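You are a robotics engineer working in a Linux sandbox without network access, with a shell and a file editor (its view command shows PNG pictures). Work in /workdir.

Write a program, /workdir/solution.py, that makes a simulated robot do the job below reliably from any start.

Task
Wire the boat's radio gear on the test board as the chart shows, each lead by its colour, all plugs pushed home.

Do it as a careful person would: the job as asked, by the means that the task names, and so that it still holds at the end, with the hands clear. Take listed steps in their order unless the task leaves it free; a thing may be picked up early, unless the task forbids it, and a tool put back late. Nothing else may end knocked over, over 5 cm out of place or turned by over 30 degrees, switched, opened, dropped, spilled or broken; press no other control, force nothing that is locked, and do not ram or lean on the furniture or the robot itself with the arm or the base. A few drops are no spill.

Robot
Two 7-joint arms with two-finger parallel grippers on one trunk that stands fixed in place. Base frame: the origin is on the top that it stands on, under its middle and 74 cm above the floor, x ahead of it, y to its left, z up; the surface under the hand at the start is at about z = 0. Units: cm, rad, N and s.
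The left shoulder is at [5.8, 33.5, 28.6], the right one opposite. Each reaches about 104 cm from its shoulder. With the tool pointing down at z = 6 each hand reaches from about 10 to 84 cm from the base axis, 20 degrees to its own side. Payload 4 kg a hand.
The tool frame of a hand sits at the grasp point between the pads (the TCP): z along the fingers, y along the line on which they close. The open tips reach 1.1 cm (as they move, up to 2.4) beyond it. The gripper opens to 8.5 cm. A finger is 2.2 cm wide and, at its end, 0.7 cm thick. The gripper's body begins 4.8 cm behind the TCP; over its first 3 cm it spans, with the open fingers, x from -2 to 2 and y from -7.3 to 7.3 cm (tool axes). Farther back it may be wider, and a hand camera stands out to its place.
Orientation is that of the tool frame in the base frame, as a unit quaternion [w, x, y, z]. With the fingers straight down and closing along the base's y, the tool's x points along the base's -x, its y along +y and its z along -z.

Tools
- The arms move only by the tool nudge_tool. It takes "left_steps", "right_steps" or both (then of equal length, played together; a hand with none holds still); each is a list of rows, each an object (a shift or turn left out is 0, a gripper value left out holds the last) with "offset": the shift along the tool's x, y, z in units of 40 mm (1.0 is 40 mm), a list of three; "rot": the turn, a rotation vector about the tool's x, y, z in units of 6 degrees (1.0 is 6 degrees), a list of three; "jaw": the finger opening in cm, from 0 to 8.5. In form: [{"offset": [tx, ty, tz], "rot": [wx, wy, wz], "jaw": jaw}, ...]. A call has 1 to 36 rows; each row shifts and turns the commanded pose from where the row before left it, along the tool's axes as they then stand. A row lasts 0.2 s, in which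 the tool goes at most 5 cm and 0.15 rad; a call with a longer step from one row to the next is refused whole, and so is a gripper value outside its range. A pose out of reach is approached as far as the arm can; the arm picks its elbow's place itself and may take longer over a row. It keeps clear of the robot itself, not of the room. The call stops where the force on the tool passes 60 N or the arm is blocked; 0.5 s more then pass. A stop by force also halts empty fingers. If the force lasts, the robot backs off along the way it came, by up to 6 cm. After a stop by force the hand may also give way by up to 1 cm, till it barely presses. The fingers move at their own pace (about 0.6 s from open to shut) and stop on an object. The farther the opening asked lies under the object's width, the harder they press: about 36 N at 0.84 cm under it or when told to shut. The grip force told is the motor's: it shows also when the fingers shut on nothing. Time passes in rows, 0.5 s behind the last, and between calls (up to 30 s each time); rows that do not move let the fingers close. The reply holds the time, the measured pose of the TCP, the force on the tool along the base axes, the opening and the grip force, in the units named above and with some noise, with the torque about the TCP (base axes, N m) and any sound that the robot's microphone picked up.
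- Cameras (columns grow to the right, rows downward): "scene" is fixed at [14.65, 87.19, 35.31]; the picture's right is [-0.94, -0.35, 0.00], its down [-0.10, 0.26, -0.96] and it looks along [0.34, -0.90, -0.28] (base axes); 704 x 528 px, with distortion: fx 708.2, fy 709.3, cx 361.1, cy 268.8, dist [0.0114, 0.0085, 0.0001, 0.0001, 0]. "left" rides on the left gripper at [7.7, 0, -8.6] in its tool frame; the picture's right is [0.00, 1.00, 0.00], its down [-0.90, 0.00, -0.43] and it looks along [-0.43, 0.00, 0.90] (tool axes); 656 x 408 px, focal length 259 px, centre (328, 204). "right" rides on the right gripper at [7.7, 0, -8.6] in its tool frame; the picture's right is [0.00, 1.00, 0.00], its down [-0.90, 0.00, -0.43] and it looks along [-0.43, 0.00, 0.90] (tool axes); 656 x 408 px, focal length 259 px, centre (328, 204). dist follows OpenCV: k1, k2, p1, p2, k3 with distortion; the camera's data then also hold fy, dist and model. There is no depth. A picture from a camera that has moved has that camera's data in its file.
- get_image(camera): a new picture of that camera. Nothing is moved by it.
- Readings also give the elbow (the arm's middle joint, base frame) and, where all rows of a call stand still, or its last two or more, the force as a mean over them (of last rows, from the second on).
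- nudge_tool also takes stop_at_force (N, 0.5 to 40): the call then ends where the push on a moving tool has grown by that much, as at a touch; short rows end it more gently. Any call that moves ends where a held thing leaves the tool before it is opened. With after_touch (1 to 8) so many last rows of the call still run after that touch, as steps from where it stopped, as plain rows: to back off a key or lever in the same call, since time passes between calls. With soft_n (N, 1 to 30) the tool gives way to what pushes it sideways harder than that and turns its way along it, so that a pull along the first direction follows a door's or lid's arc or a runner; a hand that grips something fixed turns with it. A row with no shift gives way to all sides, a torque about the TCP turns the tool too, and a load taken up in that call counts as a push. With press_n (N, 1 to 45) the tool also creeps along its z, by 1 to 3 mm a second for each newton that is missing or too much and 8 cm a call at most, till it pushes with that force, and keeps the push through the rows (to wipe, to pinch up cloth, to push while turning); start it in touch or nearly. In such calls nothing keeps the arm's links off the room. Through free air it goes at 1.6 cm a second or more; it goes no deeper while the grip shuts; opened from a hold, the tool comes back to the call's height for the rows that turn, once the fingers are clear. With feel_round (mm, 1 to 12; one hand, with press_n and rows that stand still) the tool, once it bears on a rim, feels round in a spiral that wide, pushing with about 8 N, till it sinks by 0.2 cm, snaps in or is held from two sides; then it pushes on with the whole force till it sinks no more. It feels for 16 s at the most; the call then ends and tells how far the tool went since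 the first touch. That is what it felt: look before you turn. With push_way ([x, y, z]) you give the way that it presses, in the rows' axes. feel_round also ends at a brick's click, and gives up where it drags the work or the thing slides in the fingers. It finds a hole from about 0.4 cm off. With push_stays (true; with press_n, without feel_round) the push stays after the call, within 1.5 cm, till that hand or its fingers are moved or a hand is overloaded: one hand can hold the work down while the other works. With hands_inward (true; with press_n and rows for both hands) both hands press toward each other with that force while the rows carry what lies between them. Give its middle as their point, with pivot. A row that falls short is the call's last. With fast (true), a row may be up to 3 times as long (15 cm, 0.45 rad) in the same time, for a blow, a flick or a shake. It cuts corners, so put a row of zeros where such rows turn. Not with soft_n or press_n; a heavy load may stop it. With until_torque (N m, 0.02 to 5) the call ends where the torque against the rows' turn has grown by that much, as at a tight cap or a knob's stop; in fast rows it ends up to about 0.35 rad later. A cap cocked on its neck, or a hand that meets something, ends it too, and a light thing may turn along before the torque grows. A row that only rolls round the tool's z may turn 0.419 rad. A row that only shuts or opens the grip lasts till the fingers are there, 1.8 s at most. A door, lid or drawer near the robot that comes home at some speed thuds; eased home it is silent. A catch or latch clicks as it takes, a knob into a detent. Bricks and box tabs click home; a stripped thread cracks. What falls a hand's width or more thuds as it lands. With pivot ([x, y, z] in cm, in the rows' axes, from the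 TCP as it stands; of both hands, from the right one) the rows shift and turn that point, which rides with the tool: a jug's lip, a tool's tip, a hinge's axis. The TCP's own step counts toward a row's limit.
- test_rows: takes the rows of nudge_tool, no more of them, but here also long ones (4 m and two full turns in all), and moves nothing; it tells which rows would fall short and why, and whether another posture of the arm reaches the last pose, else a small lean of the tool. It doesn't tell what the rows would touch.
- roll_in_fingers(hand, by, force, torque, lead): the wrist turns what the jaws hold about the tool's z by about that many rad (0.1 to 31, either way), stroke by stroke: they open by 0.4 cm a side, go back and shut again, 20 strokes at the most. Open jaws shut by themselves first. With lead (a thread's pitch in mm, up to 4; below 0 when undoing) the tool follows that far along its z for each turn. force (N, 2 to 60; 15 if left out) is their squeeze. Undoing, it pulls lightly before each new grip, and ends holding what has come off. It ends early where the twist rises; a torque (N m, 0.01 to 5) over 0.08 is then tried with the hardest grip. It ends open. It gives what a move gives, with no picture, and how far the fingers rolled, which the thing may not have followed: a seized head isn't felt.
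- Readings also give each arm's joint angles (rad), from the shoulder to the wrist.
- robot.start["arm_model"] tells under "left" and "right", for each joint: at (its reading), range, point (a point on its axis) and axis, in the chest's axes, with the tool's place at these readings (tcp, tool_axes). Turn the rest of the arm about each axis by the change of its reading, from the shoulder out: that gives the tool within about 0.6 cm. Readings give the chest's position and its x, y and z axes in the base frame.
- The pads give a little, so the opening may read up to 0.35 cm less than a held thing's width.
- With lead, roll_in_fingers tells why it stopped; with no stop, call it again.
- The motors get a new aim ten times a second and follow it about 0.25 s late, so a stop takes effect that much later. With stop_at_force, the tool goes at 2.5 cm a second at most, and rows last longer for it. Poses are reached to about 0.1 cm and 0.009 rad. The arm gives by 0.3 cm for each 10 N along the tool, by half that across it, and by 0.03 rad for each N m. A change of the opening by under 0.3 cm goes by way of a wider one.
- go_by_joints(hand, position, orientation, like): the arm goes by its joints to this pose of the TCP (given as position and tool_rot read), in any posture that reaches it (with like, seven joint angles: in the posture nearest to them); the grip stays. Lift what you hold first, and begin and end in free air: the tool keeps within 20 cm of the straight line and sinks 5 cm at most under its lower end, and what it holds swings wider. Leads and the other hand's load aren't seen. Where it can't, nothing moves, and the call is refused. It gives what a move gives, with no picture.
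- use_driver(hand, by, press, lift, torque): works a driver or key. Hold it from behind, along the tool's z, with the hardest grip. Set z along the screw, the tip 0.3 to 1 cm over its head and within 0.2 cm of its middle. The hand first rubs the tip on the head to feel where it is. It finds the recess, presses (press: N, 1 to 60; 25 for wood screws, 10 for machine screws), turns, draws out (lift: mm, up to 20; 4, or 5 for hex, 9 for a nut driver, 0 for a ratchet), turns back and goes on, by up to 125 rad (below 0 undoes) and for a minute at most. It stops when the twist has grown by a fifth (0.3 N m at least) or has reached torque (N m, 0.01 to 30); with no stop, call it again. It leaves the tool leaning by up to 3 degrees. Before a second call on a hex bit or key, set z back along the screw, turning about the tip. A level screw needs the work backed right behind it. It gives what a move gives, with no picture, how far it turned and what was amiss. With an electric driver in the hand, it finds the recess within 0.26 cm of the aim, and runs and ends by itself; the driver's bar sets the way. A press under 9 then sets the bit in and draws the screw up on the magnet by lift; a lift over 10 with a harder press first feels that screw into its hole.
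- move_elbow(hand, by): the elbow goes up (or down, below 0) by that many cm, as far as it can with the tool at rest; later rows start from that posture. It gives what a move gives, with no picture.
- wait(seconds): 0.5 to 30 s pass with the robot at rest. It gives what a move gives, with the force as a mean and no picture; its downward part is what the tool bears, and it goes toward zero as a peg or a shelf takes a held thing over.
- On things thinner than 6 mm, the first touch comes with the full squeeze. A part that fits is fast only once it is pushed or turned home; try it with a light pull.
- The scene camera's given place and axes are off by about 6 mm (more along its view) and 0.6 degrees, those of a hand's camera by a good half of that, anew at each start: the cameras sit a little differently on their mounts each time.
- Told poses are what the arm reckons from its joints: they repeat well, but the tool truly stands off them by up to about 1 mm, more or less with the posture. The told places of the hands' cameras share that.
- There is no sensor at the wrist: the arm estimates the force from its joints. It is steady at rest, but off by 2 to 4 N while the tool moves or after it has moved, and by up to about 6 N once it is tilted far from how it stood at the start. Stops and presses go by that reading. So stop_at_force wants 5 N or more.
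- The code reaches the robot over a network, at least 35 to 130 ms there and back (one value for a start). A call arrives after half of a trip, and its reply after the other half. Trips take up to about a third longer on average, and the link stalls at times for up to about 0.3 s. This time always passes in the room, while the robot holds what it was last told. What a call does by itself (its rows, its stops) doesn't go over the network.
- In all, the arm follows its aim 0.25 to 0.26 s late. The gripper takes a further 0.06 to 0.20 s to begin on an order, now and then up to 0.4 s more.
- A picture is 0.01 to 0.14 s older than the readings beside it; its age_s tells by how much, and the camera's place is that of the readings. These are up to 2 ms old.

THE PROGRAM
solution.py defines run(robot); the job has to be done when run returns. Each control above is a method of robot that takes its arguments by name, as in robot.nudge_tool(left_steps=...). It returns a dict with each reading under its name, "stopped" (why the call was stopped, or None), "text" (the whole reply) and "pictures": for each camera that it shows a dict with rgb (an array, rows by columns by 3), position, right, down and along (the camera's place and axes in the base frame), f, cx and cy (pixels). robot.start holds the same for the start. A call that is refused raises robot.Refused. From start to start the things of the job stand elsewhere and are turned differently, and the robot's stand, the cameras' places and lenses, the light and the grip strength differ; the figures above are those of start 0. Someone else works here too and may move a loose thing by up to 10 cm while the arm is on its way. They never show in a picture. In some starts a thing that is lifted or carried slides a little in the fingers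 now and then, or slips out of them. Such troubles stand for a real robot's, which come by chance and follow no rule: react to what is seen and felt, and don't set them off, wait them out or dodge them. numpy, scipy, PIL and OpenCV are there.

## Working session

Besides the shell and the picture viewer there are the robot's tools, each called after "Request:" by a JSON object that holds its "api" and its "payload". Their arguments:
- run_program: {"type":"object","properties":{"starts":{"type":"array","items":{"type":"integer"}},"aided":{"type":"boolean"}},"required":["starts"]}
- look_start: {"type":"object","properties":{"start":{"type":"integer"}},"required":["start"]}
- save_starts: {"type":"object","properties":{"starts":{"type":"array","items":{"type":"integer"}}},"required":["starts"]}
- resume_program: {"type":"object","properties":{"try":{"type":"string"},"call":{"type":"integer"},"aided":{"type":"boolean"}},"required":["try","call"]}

Start 0 reads:
time: 0.0
left_position: [40.15, 22.36, 34.86]
left_tool_rot: [0.001, 0.001, 1.0, 0.0]
left_wrist_force: [0.0, 0.0, 0.0]
left_moment: [0.0, 0.0, 0.0]
left_grip_width: 8.52
left_grasp_force: 0.0
left_joint angles: [-0.483, 0.208, -0.956, 1.585, 0.171, 1.436, 2.656]
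left_elbow: [12.78, 37.48, 69.9]
right_position: [45.53, -6.2, 28.19]
right_tool_rot: [0.0, 0.0, 1.0, 0.0]
right_wrist_force: [0.0, 0.0, 0.0]
right_moment: [0.0, 0.0, 0.0]
right_grip_width: 8.52
right_grasp_force: 0.1
right_joint angles: [0.426, 0.44, -0.26, 1.391, 0.113, 1.325, 2.452]
right_elbow: [22.39, -26.22, 66.69]
chest position: [-0.01, -0.02, 28.58]
chest axes: [[1.0, 0.0004, 0.0], [-0.0004, 1.0, 0.0], [0.0, 0.0, 1.0]]
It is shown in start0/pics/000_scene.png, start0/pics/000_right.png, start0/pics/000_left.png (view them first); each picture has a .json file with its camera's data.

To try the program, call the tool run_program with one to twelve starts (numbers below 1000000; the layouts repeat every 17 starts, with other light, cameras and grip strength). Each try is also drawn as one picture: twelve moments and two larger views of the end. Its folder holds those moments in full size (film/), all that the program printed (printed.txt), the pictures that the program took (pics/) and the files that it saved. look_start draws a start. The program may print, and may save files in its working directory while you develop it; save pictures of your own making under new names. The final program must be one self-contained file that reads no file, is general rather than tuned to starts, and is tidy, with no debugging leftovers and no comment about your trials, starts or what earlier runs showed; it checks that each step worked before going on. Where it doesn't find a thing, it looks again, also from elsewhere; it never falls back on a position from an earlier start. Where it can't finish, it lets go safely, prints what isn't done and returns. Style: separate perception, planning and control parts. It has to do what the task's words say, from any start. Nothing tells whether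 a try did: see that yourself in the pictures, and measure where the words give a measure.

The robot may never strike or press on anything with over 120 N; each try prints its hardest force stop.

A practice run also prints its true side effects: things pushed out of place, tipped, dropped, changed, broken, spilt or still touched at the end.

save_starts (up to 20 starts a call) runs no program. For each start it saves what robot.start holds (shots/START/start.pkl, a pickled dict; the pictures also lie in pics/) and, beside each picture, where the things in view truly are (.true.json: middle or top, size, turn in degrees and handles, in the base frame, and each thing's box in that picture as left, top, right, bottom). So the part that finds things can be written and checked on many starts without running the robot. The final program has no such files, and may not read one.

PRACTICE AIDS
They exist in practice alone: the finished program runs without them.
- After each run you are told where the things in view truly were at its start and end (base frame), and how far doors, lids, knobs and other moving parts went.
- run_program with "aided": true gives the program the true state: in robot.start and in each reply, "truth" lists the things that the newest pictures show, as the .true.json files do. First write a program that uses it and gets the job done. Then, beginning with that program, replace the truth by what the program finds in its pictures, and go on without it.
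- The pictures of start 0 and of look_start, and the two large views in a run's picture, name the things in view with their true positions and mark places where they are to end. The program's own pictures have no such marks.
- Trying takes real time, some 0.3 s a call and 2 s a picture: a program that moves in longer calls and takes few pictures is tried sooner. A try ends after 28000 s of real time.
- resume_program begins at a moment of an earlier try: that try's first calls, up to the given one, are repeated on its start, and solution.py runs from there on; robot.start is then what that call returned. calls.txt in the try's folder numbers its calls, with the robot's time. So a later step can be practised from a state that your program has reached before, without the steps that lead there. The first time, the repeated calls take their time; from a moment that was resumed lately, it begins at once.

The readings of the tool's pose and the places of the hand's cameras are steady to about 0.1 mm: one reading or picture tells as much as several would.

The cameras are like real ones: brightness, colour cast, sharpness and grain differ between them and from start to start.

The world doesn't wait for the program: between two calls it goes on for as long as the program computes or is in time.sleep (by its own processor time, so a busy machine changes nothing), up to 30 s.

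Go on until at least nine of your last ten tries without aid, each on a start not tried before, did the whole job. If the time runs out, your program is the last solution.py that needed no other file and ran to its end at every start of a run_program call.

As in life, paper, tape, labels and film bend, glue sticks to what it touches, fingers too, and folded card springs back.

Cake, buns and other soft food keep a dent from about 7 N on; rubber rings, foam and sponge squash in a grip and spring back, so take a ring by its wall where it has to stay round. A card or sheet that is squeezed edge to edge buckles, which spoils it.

```bash
cd /workdir; ls -laR . | head -50; cat start0/pics/*.json; nproc; free -g; python3 -c "import cv2, numpy, scipy; print(cv2.__version__, numpy.__version__, scipy.__version__)"; pip list 2>/dev/null
```

```text
.:
total 16
drwxr-xr-x  4 agent agent 4096 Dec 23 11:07 .
drwxr-xr-x 22 root  root  4096 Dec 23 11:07 ..
drwxr-xr-x  2 agent agent 4096 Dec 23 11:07 pics
drwxr-xr-x  3 agent agent 4096 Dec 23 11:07 start0

./pics:
total 8
drwxr-xr-x 2 agent agent 4096 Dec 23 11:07 .
drwxr-xr-x 4 agent agent 4096 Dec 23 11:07 ..

./start0:
total 12
drwxr-xr-x 3 agent agent 4096 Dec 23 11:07 .
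drwxr-xr-x 4 agent agent 4096 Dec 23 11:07 ..
drwxr-xr-x 2 agent agent 4096 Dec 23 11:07 pics

./start0/pics:
total 1204
drwxr-xr-x 2 agent agent   4096 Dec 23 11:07 .
drwxr-xr-x 3 agent agent   4096 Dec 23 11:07 ..
-rw-r--r-- 1 agent agent    194 Jan  1  1970 000_left.json
-rw-r--r-- 1 agent agent 364392 Jan  1  1970 000_left.png
-rw-r--r-- 1 agent agent    192 Jan  1  1970 000_right.json
-rw-r--r-- 1 agent agent 351935 Jan  1  1970 000_right.png
-rw-r--r-- 1 agent agent    273 Jan  1  1970 000_scene.json
-rw-r--r-- 1 agent agent 495382 Jan  1  1970 000_scene.png
{"position": [32.37, 22.35, 43.45], "right": [-0.0002, 1.0, -0.0004], "down": [0.9019, 0.0004, 0.4318], "along": [0.4318, -0.0003, -0.9019], "f": 258.9, "cx": 328.0, "cy": 204.0, "age_s": 0.037}{"position": [37.79, -6.21, 36.76], "right": [-0.002, 1.0, -0.0005], "down": [0.9023, 0.0021, 0.4313], "along": [0.4313, 0.0004, -0.9023], "f": 258.9, "cx": 328.0, "cy": 204.0, "age_s": 0.025}{"position": [14.65, 87.19, 35.31], "right": [-0.9372, -0.3488, 0.0], "down": [-0.0969, 0.2604, -0.9606], "along": [0.3351, -0.9003, -0.2779], "f": 708.2, "cx": 361.1, "cy": 268.8, "fy": 709.3, "dist": [0.0114, 0.0085, 0.0001, 0.0001, 0], "model": "radial", "age_s": 0.072}2
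               total        used        free      shared  buff/cache   available
Mem:               3           0           3           0           0           3
Swap:              0           0           0
4.12.0 2.3.5 1.16.1
```

View /workdir/start0/pics/000_scene.png

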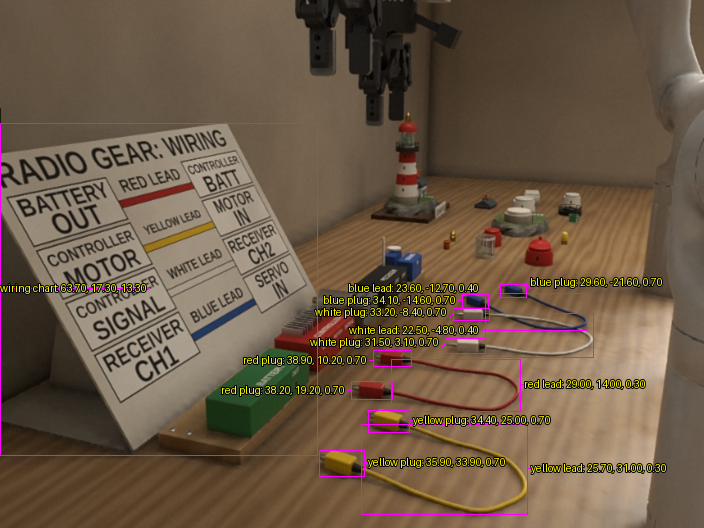

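View /workdir/start0/pics/000_right.png

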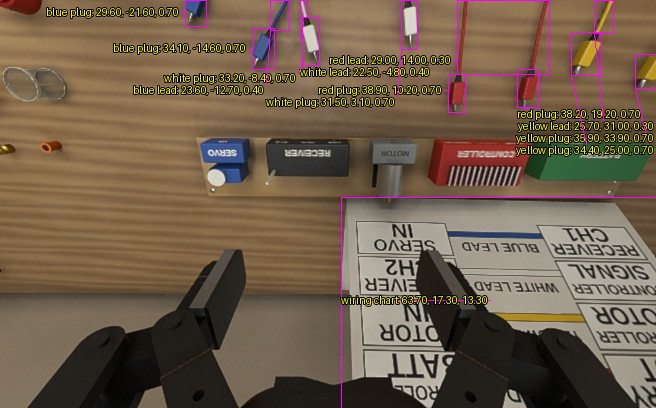

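View /workdir/start0/pics/000_left.png

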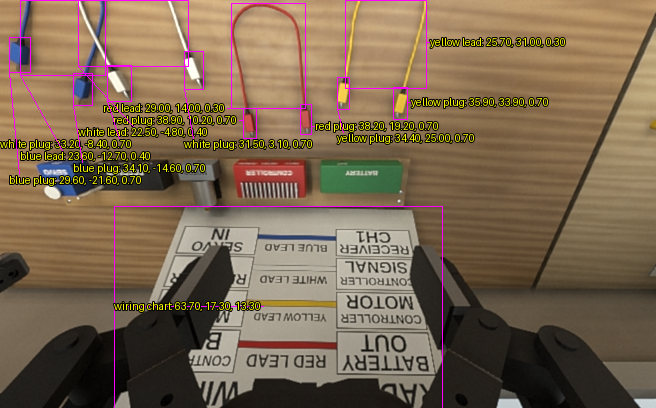

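Request:
{"api": "save_starts", "payload": {"starts": [0,1,2,3,4,5,6,7,8,9,10,11,12,13,14,15,16,17,18,19]}}

```text
shots/0: start.pkl, pics/000_scene.true.json, pics/000_right.true.json, pics/000_left.true.json
shots/1: start.pkl, pics/000_scene.true.json, pics/000_right.true.json, pics/000_left.true.json
shots/2: start.pkl, pics/000_scene.true.json, pics/000_right.true.json, pics/000_left.true.json
shots/3: start.pkl, pics/000_scene.true.json, pics/000_right.true.json, pics/000_left.true.json
shots/4: start.pkl, pics/000_scene.true.json, pics/000_right.true.json, pics/000_left.true.json
shots/5: start.pkl, pics/000_scene.true.json, pics/000_right.true.json, pics/000_left.true.json
shots/6: start.pkl, pics/000_scene.true.json, pics/000_right.true.json, pics/000_left.true.json
shots/7: start.pkl, pics/000_scene.true.json, pics/000_right.true.json, pics/000_left.true.json
shots/8: start.pkl, pics/000_scene.true.json, pics/000_right.true.json, pics/000_left.true.json
shots/9: start.pkl, pics/000_scene.true.json, pics/000_right.true.json, pics/000_left.true.json
shots/10: start.pkl, pics/000_scene.true.json, pics/000_right.true.json, pics/000_left.true.json
shots/11: start.pkl, pics/000_scene.true.json, pics/000_right.true.json, pics/000_left.true.json
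shots/12: start.pkl, pics/000_scene.true.json, pics/000_right.true.json, pics/000_left.true.json
shots/13: start.pkl, pics/000_scene.true.json, pics/000_right.true.json, pics/000_left.true.json
shots/14: start.pkl, pics/000_scene.true.json, pics/000_right.true.json, pics/000_left.true.json
shots/15: start.pkl, pics/000_scene.true.json, pics/000_right.true.json, pics/000_left.true.json
shots/16: start.pkl, pics/000_scene.true.json, pics/000_right.true.json, pics/000_left.true.json
shots/17: start.pkl, pics/000_scene.true.json, pics/000_right.true.json, pics/000_left.true.json
shots/18: start.pkl, pics/000_scene.true.json, pics/000_right.true.json, pics/000_left.true.json
shots/19: start.pkl, pics/000_scene.true.json, pics/000_right.true.json, pics/000_left.true.json
```

```bash
cd /workdir; mkdir -p v; cat > mont.py <<'E'
import pickle,numpy as np,cv2,sys
def load(i): return pickle.load(open(f'shots/{i}/start.pkl','rb'))
def grid(ims,c):
    h=max(i.shape[0] for i in ims); w=max(i.shape[1] for i in ims)
    r=(len(ims)+c-1)//c
    o=np.zeros((r*h,c*w,3),np.uint8)
    for k,i in enumerate(ims):
        if i.ndim==2: i=np.dstack([i]*3)
        o[k//c*h:k//c*h+i.shape[0],k%c*w:k%c*w+i.shape[1]]=i
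    return o
def save(n,im): cv2.imwrite(n,np.ascontiguousarray(im[...,::-1]) if im.ndim==3 else im)
if __name__=='__main__':
    for g in range(3):
        save(f'v/sc{g}.png',grid([load(i)['pictures']['scene']['rgb'] for i in range(g*6,g*6+6)],3))
E
python3 mont.py
```

```text
(no output)
```

View /workdir/v/sc0.png

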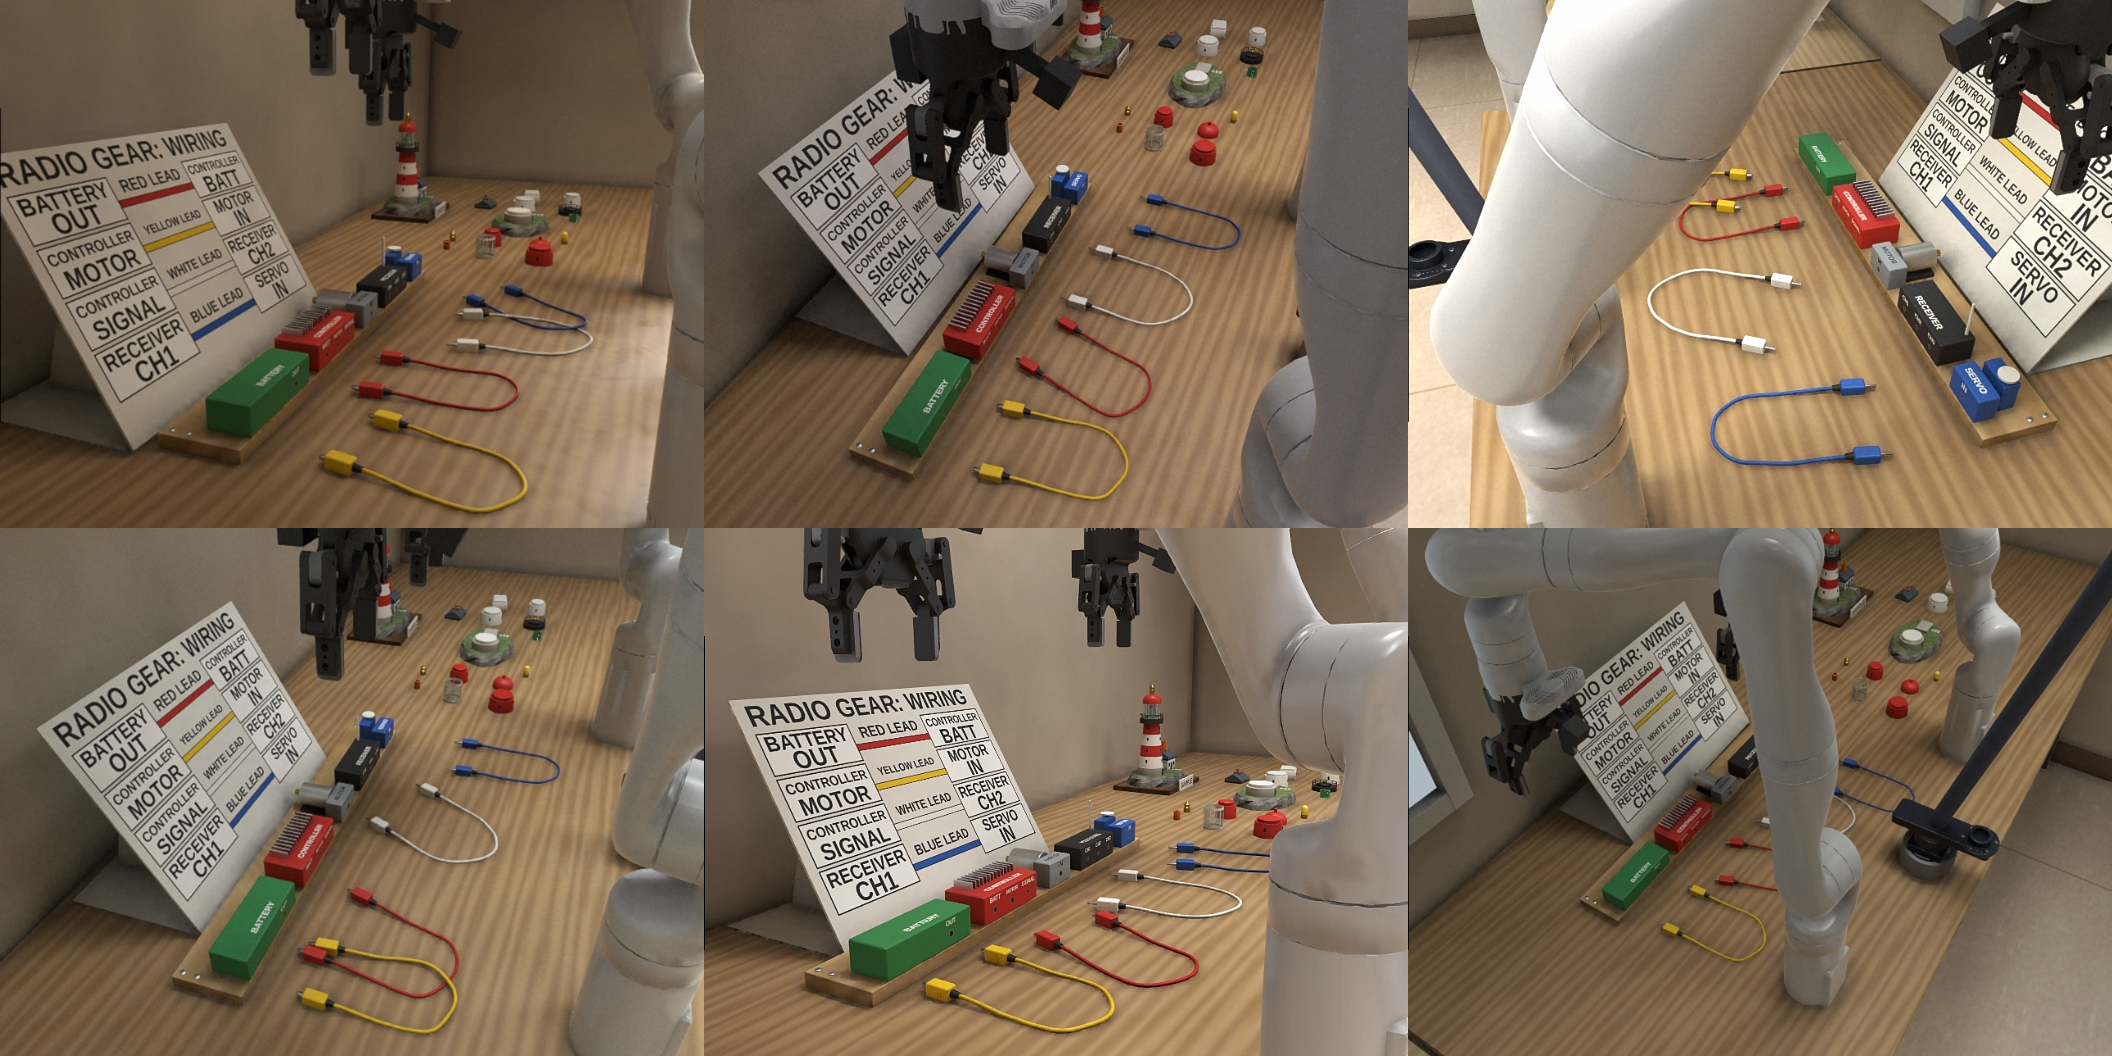

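View /workdir/v/sc1.png

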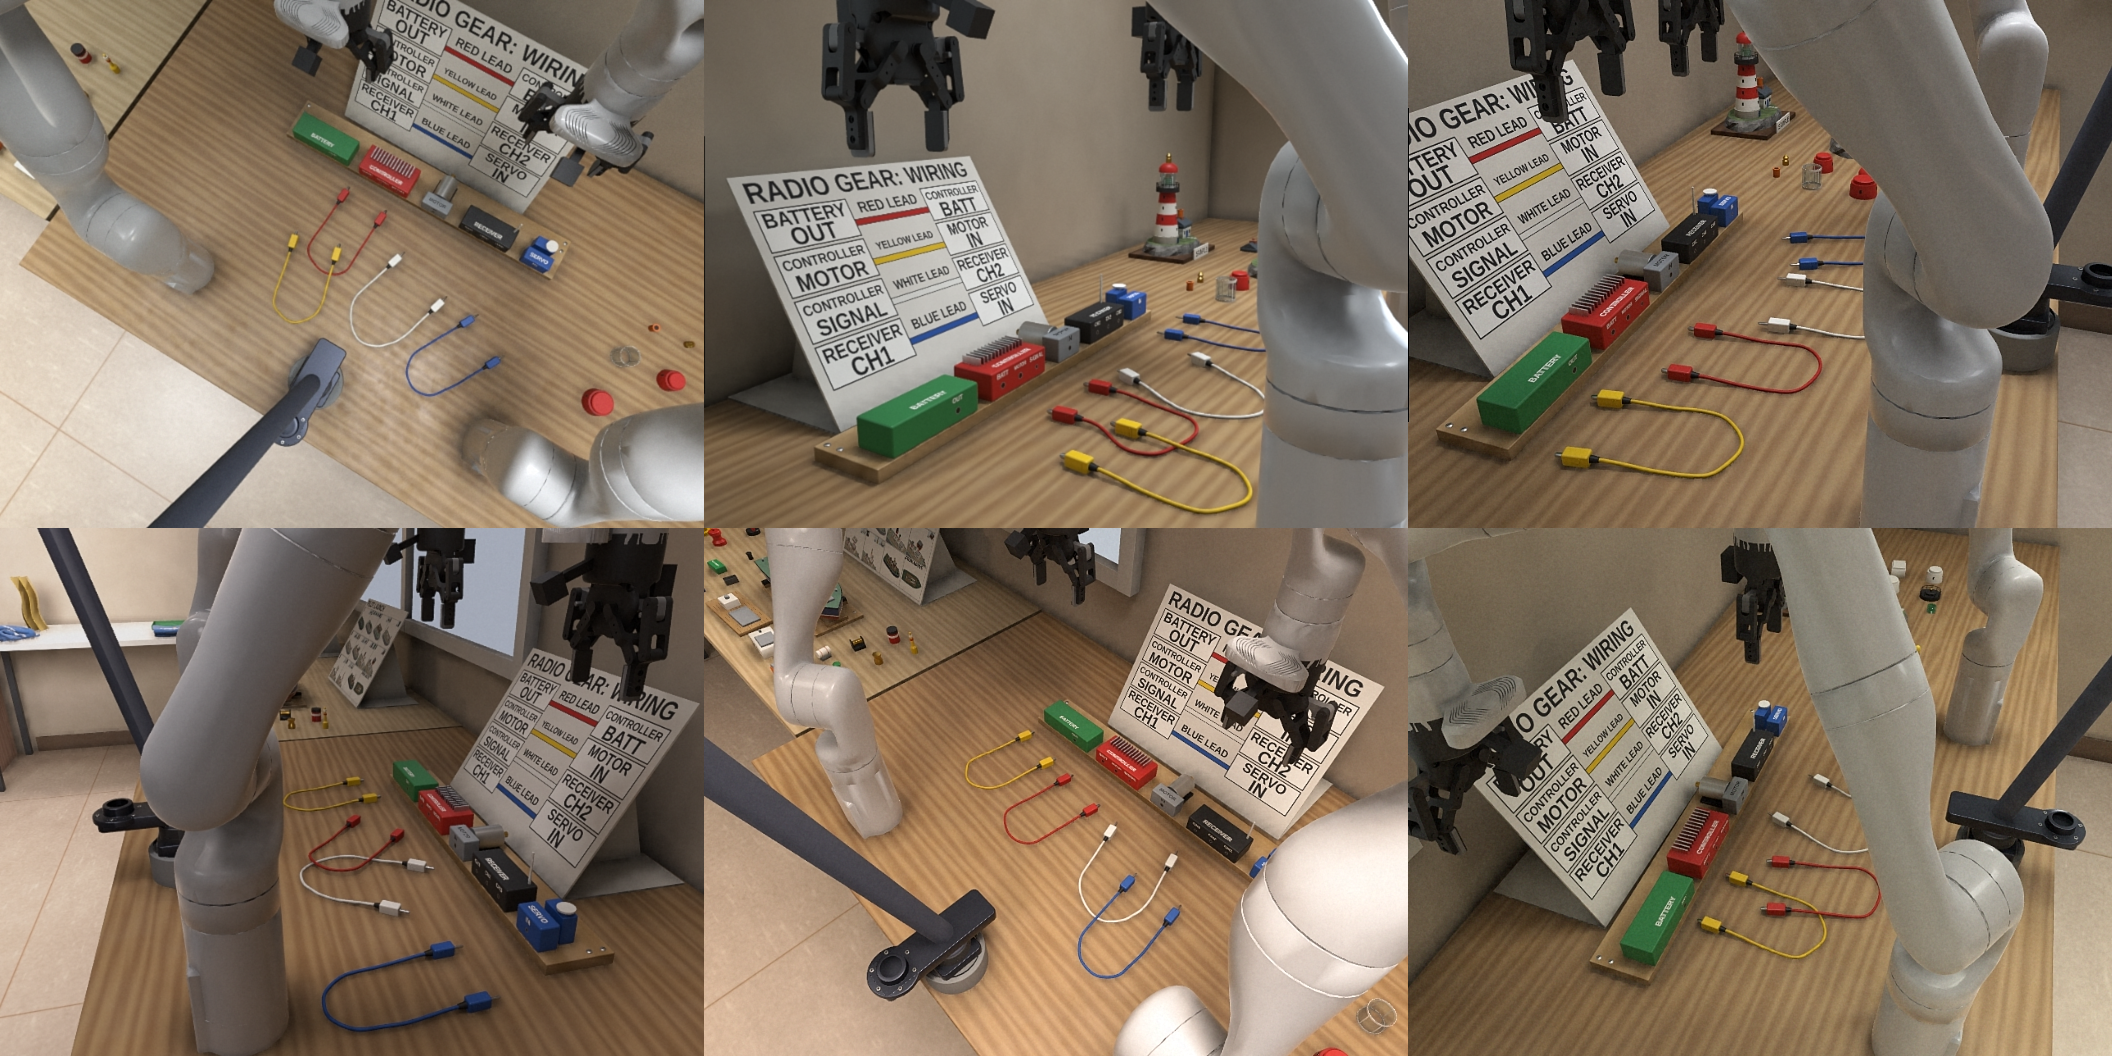

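View /workdir/v/sc2.png

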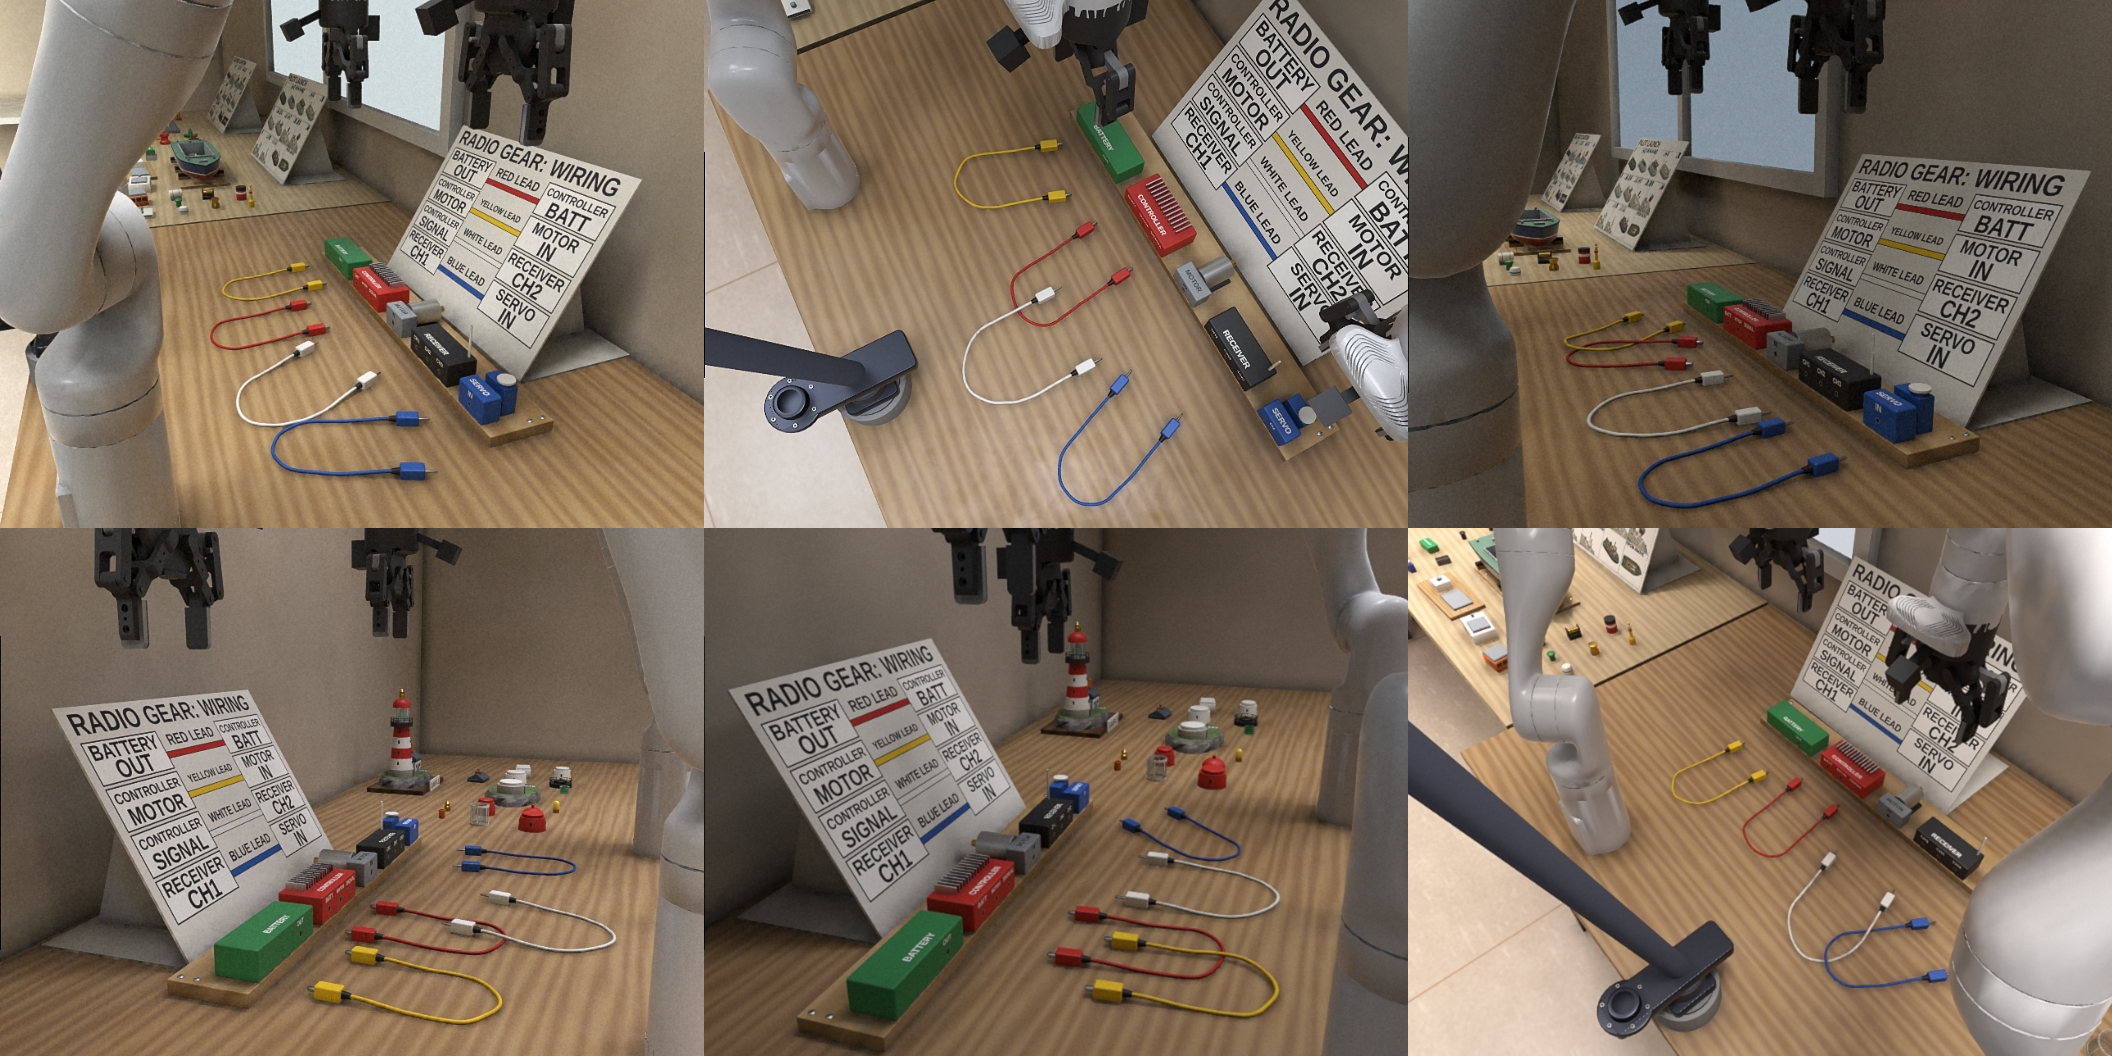

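```bash
cd /workdir; cat > t.py <<'E'
import json,glob
from mont import *
for i in range(20):
    T={}
    for f in glob.glob(f'shots/{i}/pics/*.true.json'):
        for t in json.load(open(f))['things']:
            T[(t['name'],tuple(t.get('centre',t.get('top'))))]=t
    d=load(i)
    print(i,d['left_position'],d['right_position'],d['chest position'],d['chest axes'][0],d['pictures']['left']['f'],d['pictures']['right']['f'],d['pictures']['left']['rgb'].shape)
    print('   ',' '.join(f"{k[0][:1]}{k[1]}y{t.get('yaw')+90:.0f}t{t.get('tilt')}" for k,t in sorted(T.items()) if 'plug' in k[0]))
    print('   ',' '.join(f"{k[0]}{k[1]} {t.get('yaw')}" for k,t in sorted(T.items()) if 'plug' not in k[0] and 'lead' not in k[0]))
save('v/h.png',grid([load(i)['pictures'][c]['rgb'][::-1,::-1] for i in (2,3,9,14) for c in ('left','right')],2))
E
python3 t.py
```

```text
0 [40.15, 22.36, 34.86] [45.53, -6.2, 28.19] [-0.01, -0.02, 28.58] [1.0, 0.0004, 0.0] 258.9 258.9 (408, 656, 3)
    b(29.6, -21.6, 0.7)y-33t90 b(34.1, -14.6, 0.7)y-33t90 r(38.2, 19.2, 0.7)y4t90 r(38.9, 10.2, 0.7)y4t90 w(31.5, 3.1, 0.7)y12t90 w(33.2, -8.4, 0.7)y15t88 y(34.4, 25.0, 0.7)y-9t90 y(35.9, 33.9, 0.7)y-9t90
    wiring chart(63.7, 17.3, 13.3) -91.0
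1 [39.93, 22.86, 36.2] [45.62, -5.75, 36.71] [-0.0, 0.01, 28.57] [1.0, 0.0, 0.0] 258.9 258.9 (408, 656, 3)
    b(32.7, -16.0, 0.7)y2t90 b(33.1, -25.0, 0.7)y2t90 r(36.4, 8.0, 0.7)y-14t90 r(38.6, 16.8, 0.7)y-14t90 w(36.9, -8.7, 0.7)y0t90 w(36.9, 3.3, 0.7)y0t90 y(36.4, 32.6, 0.7)y8t90 y(37.7, 23.7, 0.7)y8t90
    wiring chart(64.0, 0.0, 13.3) -91.0
2 [44.39, 11.96, 33.45] [46.57, -28.05, 30.97] [0.01, -0.0, 28.58] [1.0, 0.0004, 0.0] 258.9 258.9 (408, 656, 3)
    b(33.1, -32.3, 0.7)y-13t90 b(35.1, -23.5, 0.7)y-13t90 r(37.6, 7.7, 0.7)y-2t90 r(38.0, 16.7, 0.7)y-2t90 w(26.4, -14.3, 0.7)y-33t90 w(33.0, -4.2, 0.7)y-33t90 y(30.0, 14.6, 0.7)y-27t89 y(34.0, 22.6, 0.7)y-26t90
    chimney pot(46.0, -55.5, 0.9) -90.0 lantern glazing(38.0, -52.5, 2.0) -90.0 wiring chart(64.2, -6.2, 13.3) -90.0
3 [36.17, 28.37, 37.42] [37.22, -5.28, 34.98] [-0.03, -0.0, 28.58] [1.0, 0.0004, 0.0] 258.9 258.9 (408, 656, 3)
    b(30.7, -11.1, 0.7)y4t90 b(31.3, -20.1, 0.7)y4t90 r(37.3, 22.2, 0.7)y-16t90 r(39.5, 33.1, 0.7)y-5t90 w(34.8, -3.9, 0.7)y-24t90 w(39.7, 7.1, 0.7)y-24t90 y(37.1, 38.6, 0.7)y-2t90 y(38.6, 31.4, 0.7)y5t90
    wiring chart(63.2, 13.3, 13.3) -90.0
4 [42.06, 34.41, 31.93] [44.31, -12.22, 33.18] [0.0, 0.0, 28.59] [1.0, 0.0, 0.0] 258.9 258.9 (408, 656, 3)
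    b(34.1, -16.5, 0.7)y20t90 b(37.2, -24.9, 0.7)y20t90 r(34.6, 8.6, 0.7)y-19t90 r(37.5, 17.1, 0.7)y-19t90 w(36.8, 4.0, 0.7)y12t90 w(39.4, -7.7, 0.7)y12t90 y(40.2, 22.8, 0.7)y-2t90 y(40.5, 31.8, 0.7)y-2t90
    lantern glazing(38.0, -42.5, 2.0) -90.0 wiring chart(63.3, 9.6, 13.3) -90.0
5 [43.17, 43.42, 37.65] [37.56, 1.94, 32.14] [-0.0, -0.01, 28.58] [1.0, 0.0, 0.0] 258.9 258.9 (408, 656, 3)
    b(23.5, -6.3, 0.7)y5t90 b(24.2, -15.3, 0.7)y5t90 r(28.8, 24.1, 0.7)y22t90 r(32.1, 15.7, 0.7)y22t90 w(30.0, 8.2, 0.7)y14t90 w(32.9, -3.5, 0.7)y14t90 y(31.0, 37.7, 0.7)y5t90 y(31.7, 28.8, 0.7)y5t90
    wiring chart(58.7, 5.4, 13.3) -88.0
6 [42.35, 17.87, 32.99] [43.44, -14.99, 36.2] [-0.01, 0.02, 28.58] [1.0, 0.0, 0.0] 258.9 258.9 (408, 656, 3)
    b(19.9, -27.1, 0.7)y-30t90 b(24.4, -19.3, 0.7)y-30t90 r(33.6, 5.5, 0.7)y-3t90 r(34.1, 14.5, 0.7)y-3t90 w(24.2, -12.8, 0.7)y-18t90 w(27.8, -1.3, 0.7)y-18t90 y(20.8, 18.2, 0.7)y13t90 y(22.9, 9.4, 0.7)y13t90
    wiring chart(58.6, 2.1, 13.3) -91.0
7 [44.42, 31.42, 31.22] [36.22, -10.09, 34.73] [0.02, 0.0, 28.57] [1.0, 0.0, 0.0] 258.9 258.9 (408, 656, 3)
    b(37.6, -16.8, 0.7)y4t90 b(38.3, -25.8, 0.7)y4t90 r(36.9, 15.8, 0.7)y3t90 r(37.3, 6.9, 0.7)y3t90 w(30.3, -8.8, 0.7)y-28t90 w(35.9, 1.8, 0.7)y-28t90 y(29.3, 15.2, 0.7)y-6t88 y(30.2, 24.2, 0.7)y-6t90
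    wiring chart(64.9, 10.7, 13.3) -89.0
8 [38.91, 24.49, 33.32] [44.85, -10.08, 29.16] [-0.01, 0.01, 28.57] [1.0, 0.0004, 0.0] 258.9 258.9 (408, 656, 3)
    b(29.3, -11.3, 0.7)y27t90 b(33.4, -19.3, 0.7)y27t90 r(34.9, 18.9, 0.7)y6t90 r(35.9, 9.9, 0.7)y6t90 w(27.8, 5.8, 0.7)y8t90 w(29.4, -6.1, 0.7)y8t90 y(38.3, 34.5, 0.7)y10t90 y(39.9, 25.6, 0.7)y10t90
    lantern glazing(38.0, -42.5, 2.0) -90.0 wiring chart(63.5, 5.1, 13.3) -92.0
9 [43.58, 14.56, 33.31] [48.61, -24.39, 30.88] [-0.0, 0.01, 28.59] [1.0, 0.0004, 0.0] 258.9 258.9 (408, 656, 3)
    b(29.9, -28.1, 0.7)y3t90 b(30.3, -37.0, 0.7)y3t90 r(27.7, 8.7, 0.7)y44t90 r(33.4, 1.7, 0.7)y45t89 w(26.4, -18.3, 0.7)y-36t90 w(33.5, -8.6, 0.7)y-35t90 y(31.9, 26.5, 0.7)y6t90 y(32.9, 17.5, 0.7)y6t90
    chimney pot(41.0, -55.5, 0.9) -90.0 lantern glazing(33.0, -52.5, 2.0) -90.0 wiring chart(59.4, -0.8, 13.3) -91.0
10 [47.05, 27.15, 32.02] [43.14, -15.87, 30.28] [-0.0, 0.02, 28.59] [1.0, 0.0, 0.0] 258.9 258.9 (408, 656, 3)
    b(29.2, -9.0, 0.7)y6t89 b(30.0, -18.0, 0.7)y6t90 r(35.4, 6.3, 0.7)y-10t90 r(36.9, 15.2, 0.7)y-10t90 w(34.7, 0.3, 0.7)y15t90 w(37.8, -11.2, 0.7)y15t90 y(37.5, 20.9, 0.7)y-12t90 y(39.3, 29.7, 0.7)y-12t90
    lantern glazing(38.0, -47.5, 2.0) -90.0 wide tower ring(28.0, -47.0, 1.6) -90.0 wiring chart(64.6, -0.3, 13.3) -90.0
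11 [55.22, 36.66, 27.19] [37.41, -3.41, 29.89] [0.0, 0.02, 28.58] [1.0, 0.0004, 0.0] 258.9 258.9 (408, 656, 3)
    b(25.9, -17.7, 0.7)y26t90 b(29.9, -25.9, 0.7)y26t90 r(27.6, 19.9, 0.7)y14t88 r(29.8, 11.1, 0.7)y14t90 w(29.1, -9.0, 0.7)y-18t90 w(32.9, 2.4, 0.7)y-18t90 y(34.8, 16.4, 0.7)y-4t90 y(35.4, 25.4, 0.7)y-4t90
    wiring chart(58.7, 9.4, 13.3) -91.0
12 [44.22, 12.47, 33.14] [45.69, -29.4, 35.48] [-0.01, 0.01, 28.58] [1.0, 0.0004, 0.0] 258.9 258.9 (408, 656, 3)
    b(34.6, -35.4, 0.7)y-22t90 b(38.0, -27.1, 0.7)y-22t90 r(34.1, 6.9, 0.7)y1t90 r(34.3, -2.1, 0.7)y1t90 w(31.2, -6.8, 0.7)y26t90 w(36.5, -17.6, 0.7)y26t90 y(38.5, 22.5, 0.7)y3t90 y(39.0, 13.5, 0.7)y3t90
    chimney pot(46.0, -55.5, 0.9) -90.0 lantern glazing(38.0, -52.5, 2.0) -90.0 wide tower ring(28.0, -52.0, 1.6) -90.0 wiring chart(64.5, -3.7, 13.3) -89.0
13 [36.35, 9.49, 35.09] [45.43, -29.82, 30.07] [0.01, 0.0, 28.59] [1.0, 0.0004, 0.0] 258.9 258.9 (408, 656, 3)
    b(30.3, -15.2, 0.7)y21t90 b(33.5, -23.6, 0.7)y21t90 r(37.0, 7.5, 0.7)y7t90 r(38.1, -1.4, 0.7)y7t90 w(27.2, 1.1, 0.7)y1t89 w(27.3, -10.9, 0.7)y1t90 y(35.9, 14.4, 0.7)y-20t90 y(38.9, 22.9, 0.7)y-20t90
    chimney pot(46.0, -55.5, 0.9) -90.0 lantern glazing(38.0, -52.5, 2.0) -90.0 wide tower ring(28.0, -52.0, 1.6) -90.0 wiring chart(63.9, -4.0, 13.3) -90.0
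14 [43.84, 32.14, 36.38] [45.32, -7.92, 33.21] [-0.01, -0.01, 28.56] [1.0, 0.0, 0.0] 258.9 258.9 (408, 656, 3)
    b(36.9, -12.5, 0.7)y5t90 b(37.6, -21.4, 0.7)y5t90 r(34.1, 9.8, 0.7)y-29t90 r(38.5, 17.7, 0.7)y-28t88 w(35.9, -8.9, 0.7)y-3t90 w(36.7, 3.1, 0.7)y-3t90 y(35.1, 33.5, 0.7)y28t90 y(39.3, 25.5, 0.7)y26t90
    wiring chart(64.0, 0.2, 13.3) -90.0
15 [51.03, 36.41, 33.58] [45.17, -8.4, 35.4] [0.01, 0.0, 28.58] [1.0, 0.0, 0.0] 258.9 258.9 (408, 656, 3)
    b(33.9, -12.5, 0.7)y8t90 b(35.2, -21.4, 0.7)y8t90 r(39.9, 17.8, 0.7)y1t90 r(40.1, 8.8, 0.7)y1t90 w(27.6, 0.0, 0.7)y-11t90 w(30.0, 11.7, 0.7)y-11t89 y(38.0, 23.1, 0.7)y-2t90 y(38.3, 32.1, 0.7)y-2t90
    wiring chart(63.8, 10.5, 13.3) -89.0
16 [36.61, 27.93, 37.43] [45.61, -5.93, 27.74] [-0.0, 0.0, 28.57] [1.0, 0.0004, 0.0] 258.9 258.9 (408, 656, 3)
    b(31.4, -24.8, 0.7)y-37t90 b(36.7, -17.6, 0.7)y-37t90 r(34.2, 18.9, 0.7)y5t90 r(35.0, 9.9, 0.7)y5t90 w(30.6, 4.8, 0.7)y0t90 w(30.7, -7.2, 0.7)y0t90 y(28.9, 23.2, 0.7)y5t90 y(29.5, 14.2, 0.7)y4t90
    wiring chart(63.4, 1.3, 13.3) -89.0
17 [44.8, 30.83, 31.9] [37.42, -4.35, 35.29] [0.0, 0.01, 28.58] [1.0, 0.0, 0.0] 258.9 258.9 (408, 656, 3)
    b(29.5, -21.7, 0.7)y-33t90 b(34.1, -14.6, 0.7)y-33t90 r(38.3, 19.2, 0.7)y4t90 r(38.9, 10.2, 0.7)y4t90 w(31.5, 3.1, 0.7)y12t90 w(33.2, -8.5, 0.7)y15t88 y(34.4, 25.0, 0.7)y-9t90 y(35.9, 33.9, 0.7)y-9t90
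    wiring chart(63.7, 17.3, 13.3) -91.0
18 [47.06, 27.17, 34.65] [44.54, -11.29, 31.15] [-0.01, -0.01, 28.58] [1.0, 0.0, 0.0] 258.9 258.9 (408, 656, 3)
    b(32.7, -16.0, 0.7)y2t90 b(33.1, -25.0, 0.7)y2t90 r(36.4, 8.0, 0.7)y-14t90 r(38.6, 16.8, 0.7)y-14t90 w(36.9, -8.7, 0.7)y0t90 w(36.9, 3.3, 0.7)y0t90 y(36.4, 32.6, 0.7)y8t90 y(37.7, 23.7, 0.7)y8t90
    lantern glazing(38.0, -42.5, 2.0) -90.0 wiring chart(64.0, 0.0, 13.3) -91.0
19 [36.25, 10.09, 36.3] [46.44, -28.22, 30.95] [0.01, -0.01, 28.57] [1.0, 0.0004, 0.0] 258.9 258.9 (408, 656, 3)
    b(33.1, -32.3, 0.7)y-13t90 b(35.1, -23.5, 0.7)y-13t90 r(37.6, 7.7, 0.7)y-2t90 r(38.0, 16.7, 0.7)y-2t90 w(26.4, -14.3, 0.7)y-33t90 w(33.0, -4.2, 0.7)y-33t90 y(30.0, 14.6, 0.7)y-27t89 y(34.0, 22.6, 0.7)y-26t90
    chimney pot(46.0, -55.5, 0.9) -90.0 lantern glazing(38.0, -52.5, 2.0) -90.0 wide tower ring(28.0, -52.0, 1.6) -90.0 wiring chart(64.2, -6.2, 13.3) -90.0
```

View /workdir/v/h.png

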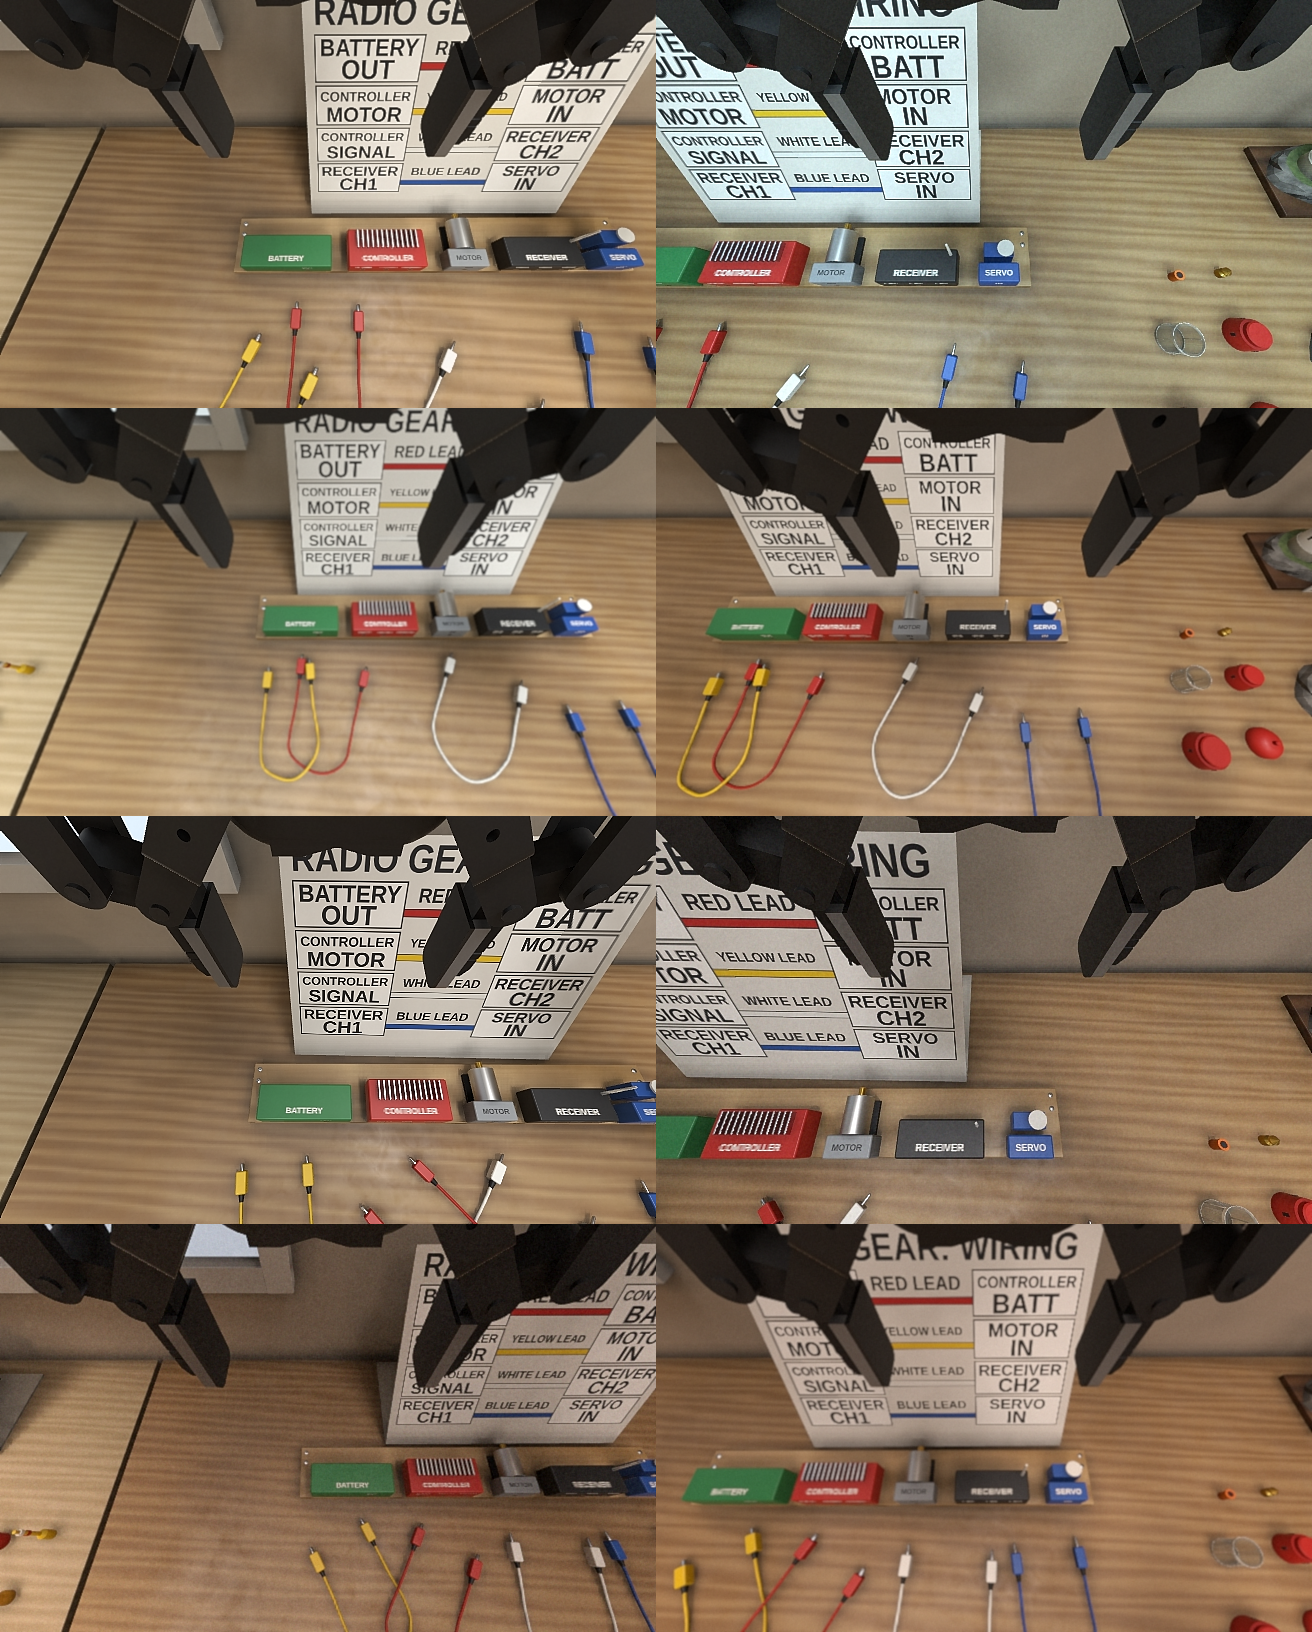

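```bash
cd /workdir; cat > base.py <<'E'
import numpy as np, pickle
from scipy.spatial.transform import Rotation as Rot
DOWN=np.diag([-1.,1,-1])
def ori(yaw=0,pitch=0,roll=0):
    return Rot.from_euler('ZYX',[yaw,-pitch,roll],degrees=True).as_matrix()@DOWN
class Bot:
    def __init__(s,robot):
        s.r=robot; s.last=robot.start; s.shots=[]
    def pose(s,h):
        q=s.last[h+'_tool_rot']
        return np.array(s.last[h+'_position'],float),Rot.from_quat([*q[1:],q[0]]).as_matrix()
    def rows(s,h,p,R,jaw=None,step=4.0,n=None):
        p0,R0=s.pose(h); p=np.array(p,float)
        w=Rot.from_matrix(R0.T@R).as_rotvec()
        n=n or int(max(1,np.ceil(np.linalg.norm(p-p0)/step),np.ceil(np.linalg.norm(w)/0.13)))
        out=[]
        for k in range(n):
            Rk=R0@Rot.from_rotvec(w*k/n).as_matrix()
            row={'offset':list(map(float,Rk.T@(p-p0)/n/4)),'rot':list(map(float,np.degrees(w/n)/6))}
            if jaw is not None: row['jaw']=jaw
            out.append(row)
        return out
    def go(s,h,p,R,jaw=None,step=4.0,n=None,still=0,**kw):
        rows=s.rows(h,p,R,jaw,step,n)+[{}]*still
        s.last=s.r.nudge_tool(**{h+'_steps':rows},**kw)
        L=s.last
        print('go',h,np.round(p,2),'->',L[h+'_position'],L[h+'_tool_rot'],L[h+'_wrist_force'],L[h+'_grip_width'],L['stopped'],L['time'],list(L.get('pictures',{})))
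        return L
    def look(s,c,tag=''):
        r=s.r.get_image(camera=c)
        p=dict(r['pictures'][c]); p['tag']=tag; p['cam']=c
        p['reply']={k:v for k,v in r.items() if k!='pictures'}
        p['last']={k:v for k,v in s.last.items() if k not in('pictures','arm_model')}
        s.shots.append(p); return p
    def dump(s): pickle.dump(s.shots,open('shots.pkl','wb'))
E
cat base.py > solution.py; cat >> solution.py <<'E'
def run(robot):
    b=Bot(robot)
    print(robot.start.keys(), dir(robot))
    L=b.go('left',[30,40,30],ori())
    print(L['text']); print(L.keys())
    b.go('right',[30,0,28],ori(0,-25)); p=b.look('right'); print(p['reply'])
    for y in (-18,-8,3,12,20):
        b.go('right',[42,y,7],ori(0,0)); b.look('right')
    for y in (20,12,3,-8,-18):
        b.go('right',[44,y,9],ori(0,25)); b.look('right')
    b.go('right',[38.9,10.2,5],ori(0,-20)); b.look('right')
    b.go('right',[31.5,3.1,5],ori(0,-20)); b.look('right')
    b.look('scene')
    b.go('right',[31.5,3.1,20],ori(0,0),jaw=0,still=3); b.look('right')
    b.dump()
E
```

```text
(no output)
```

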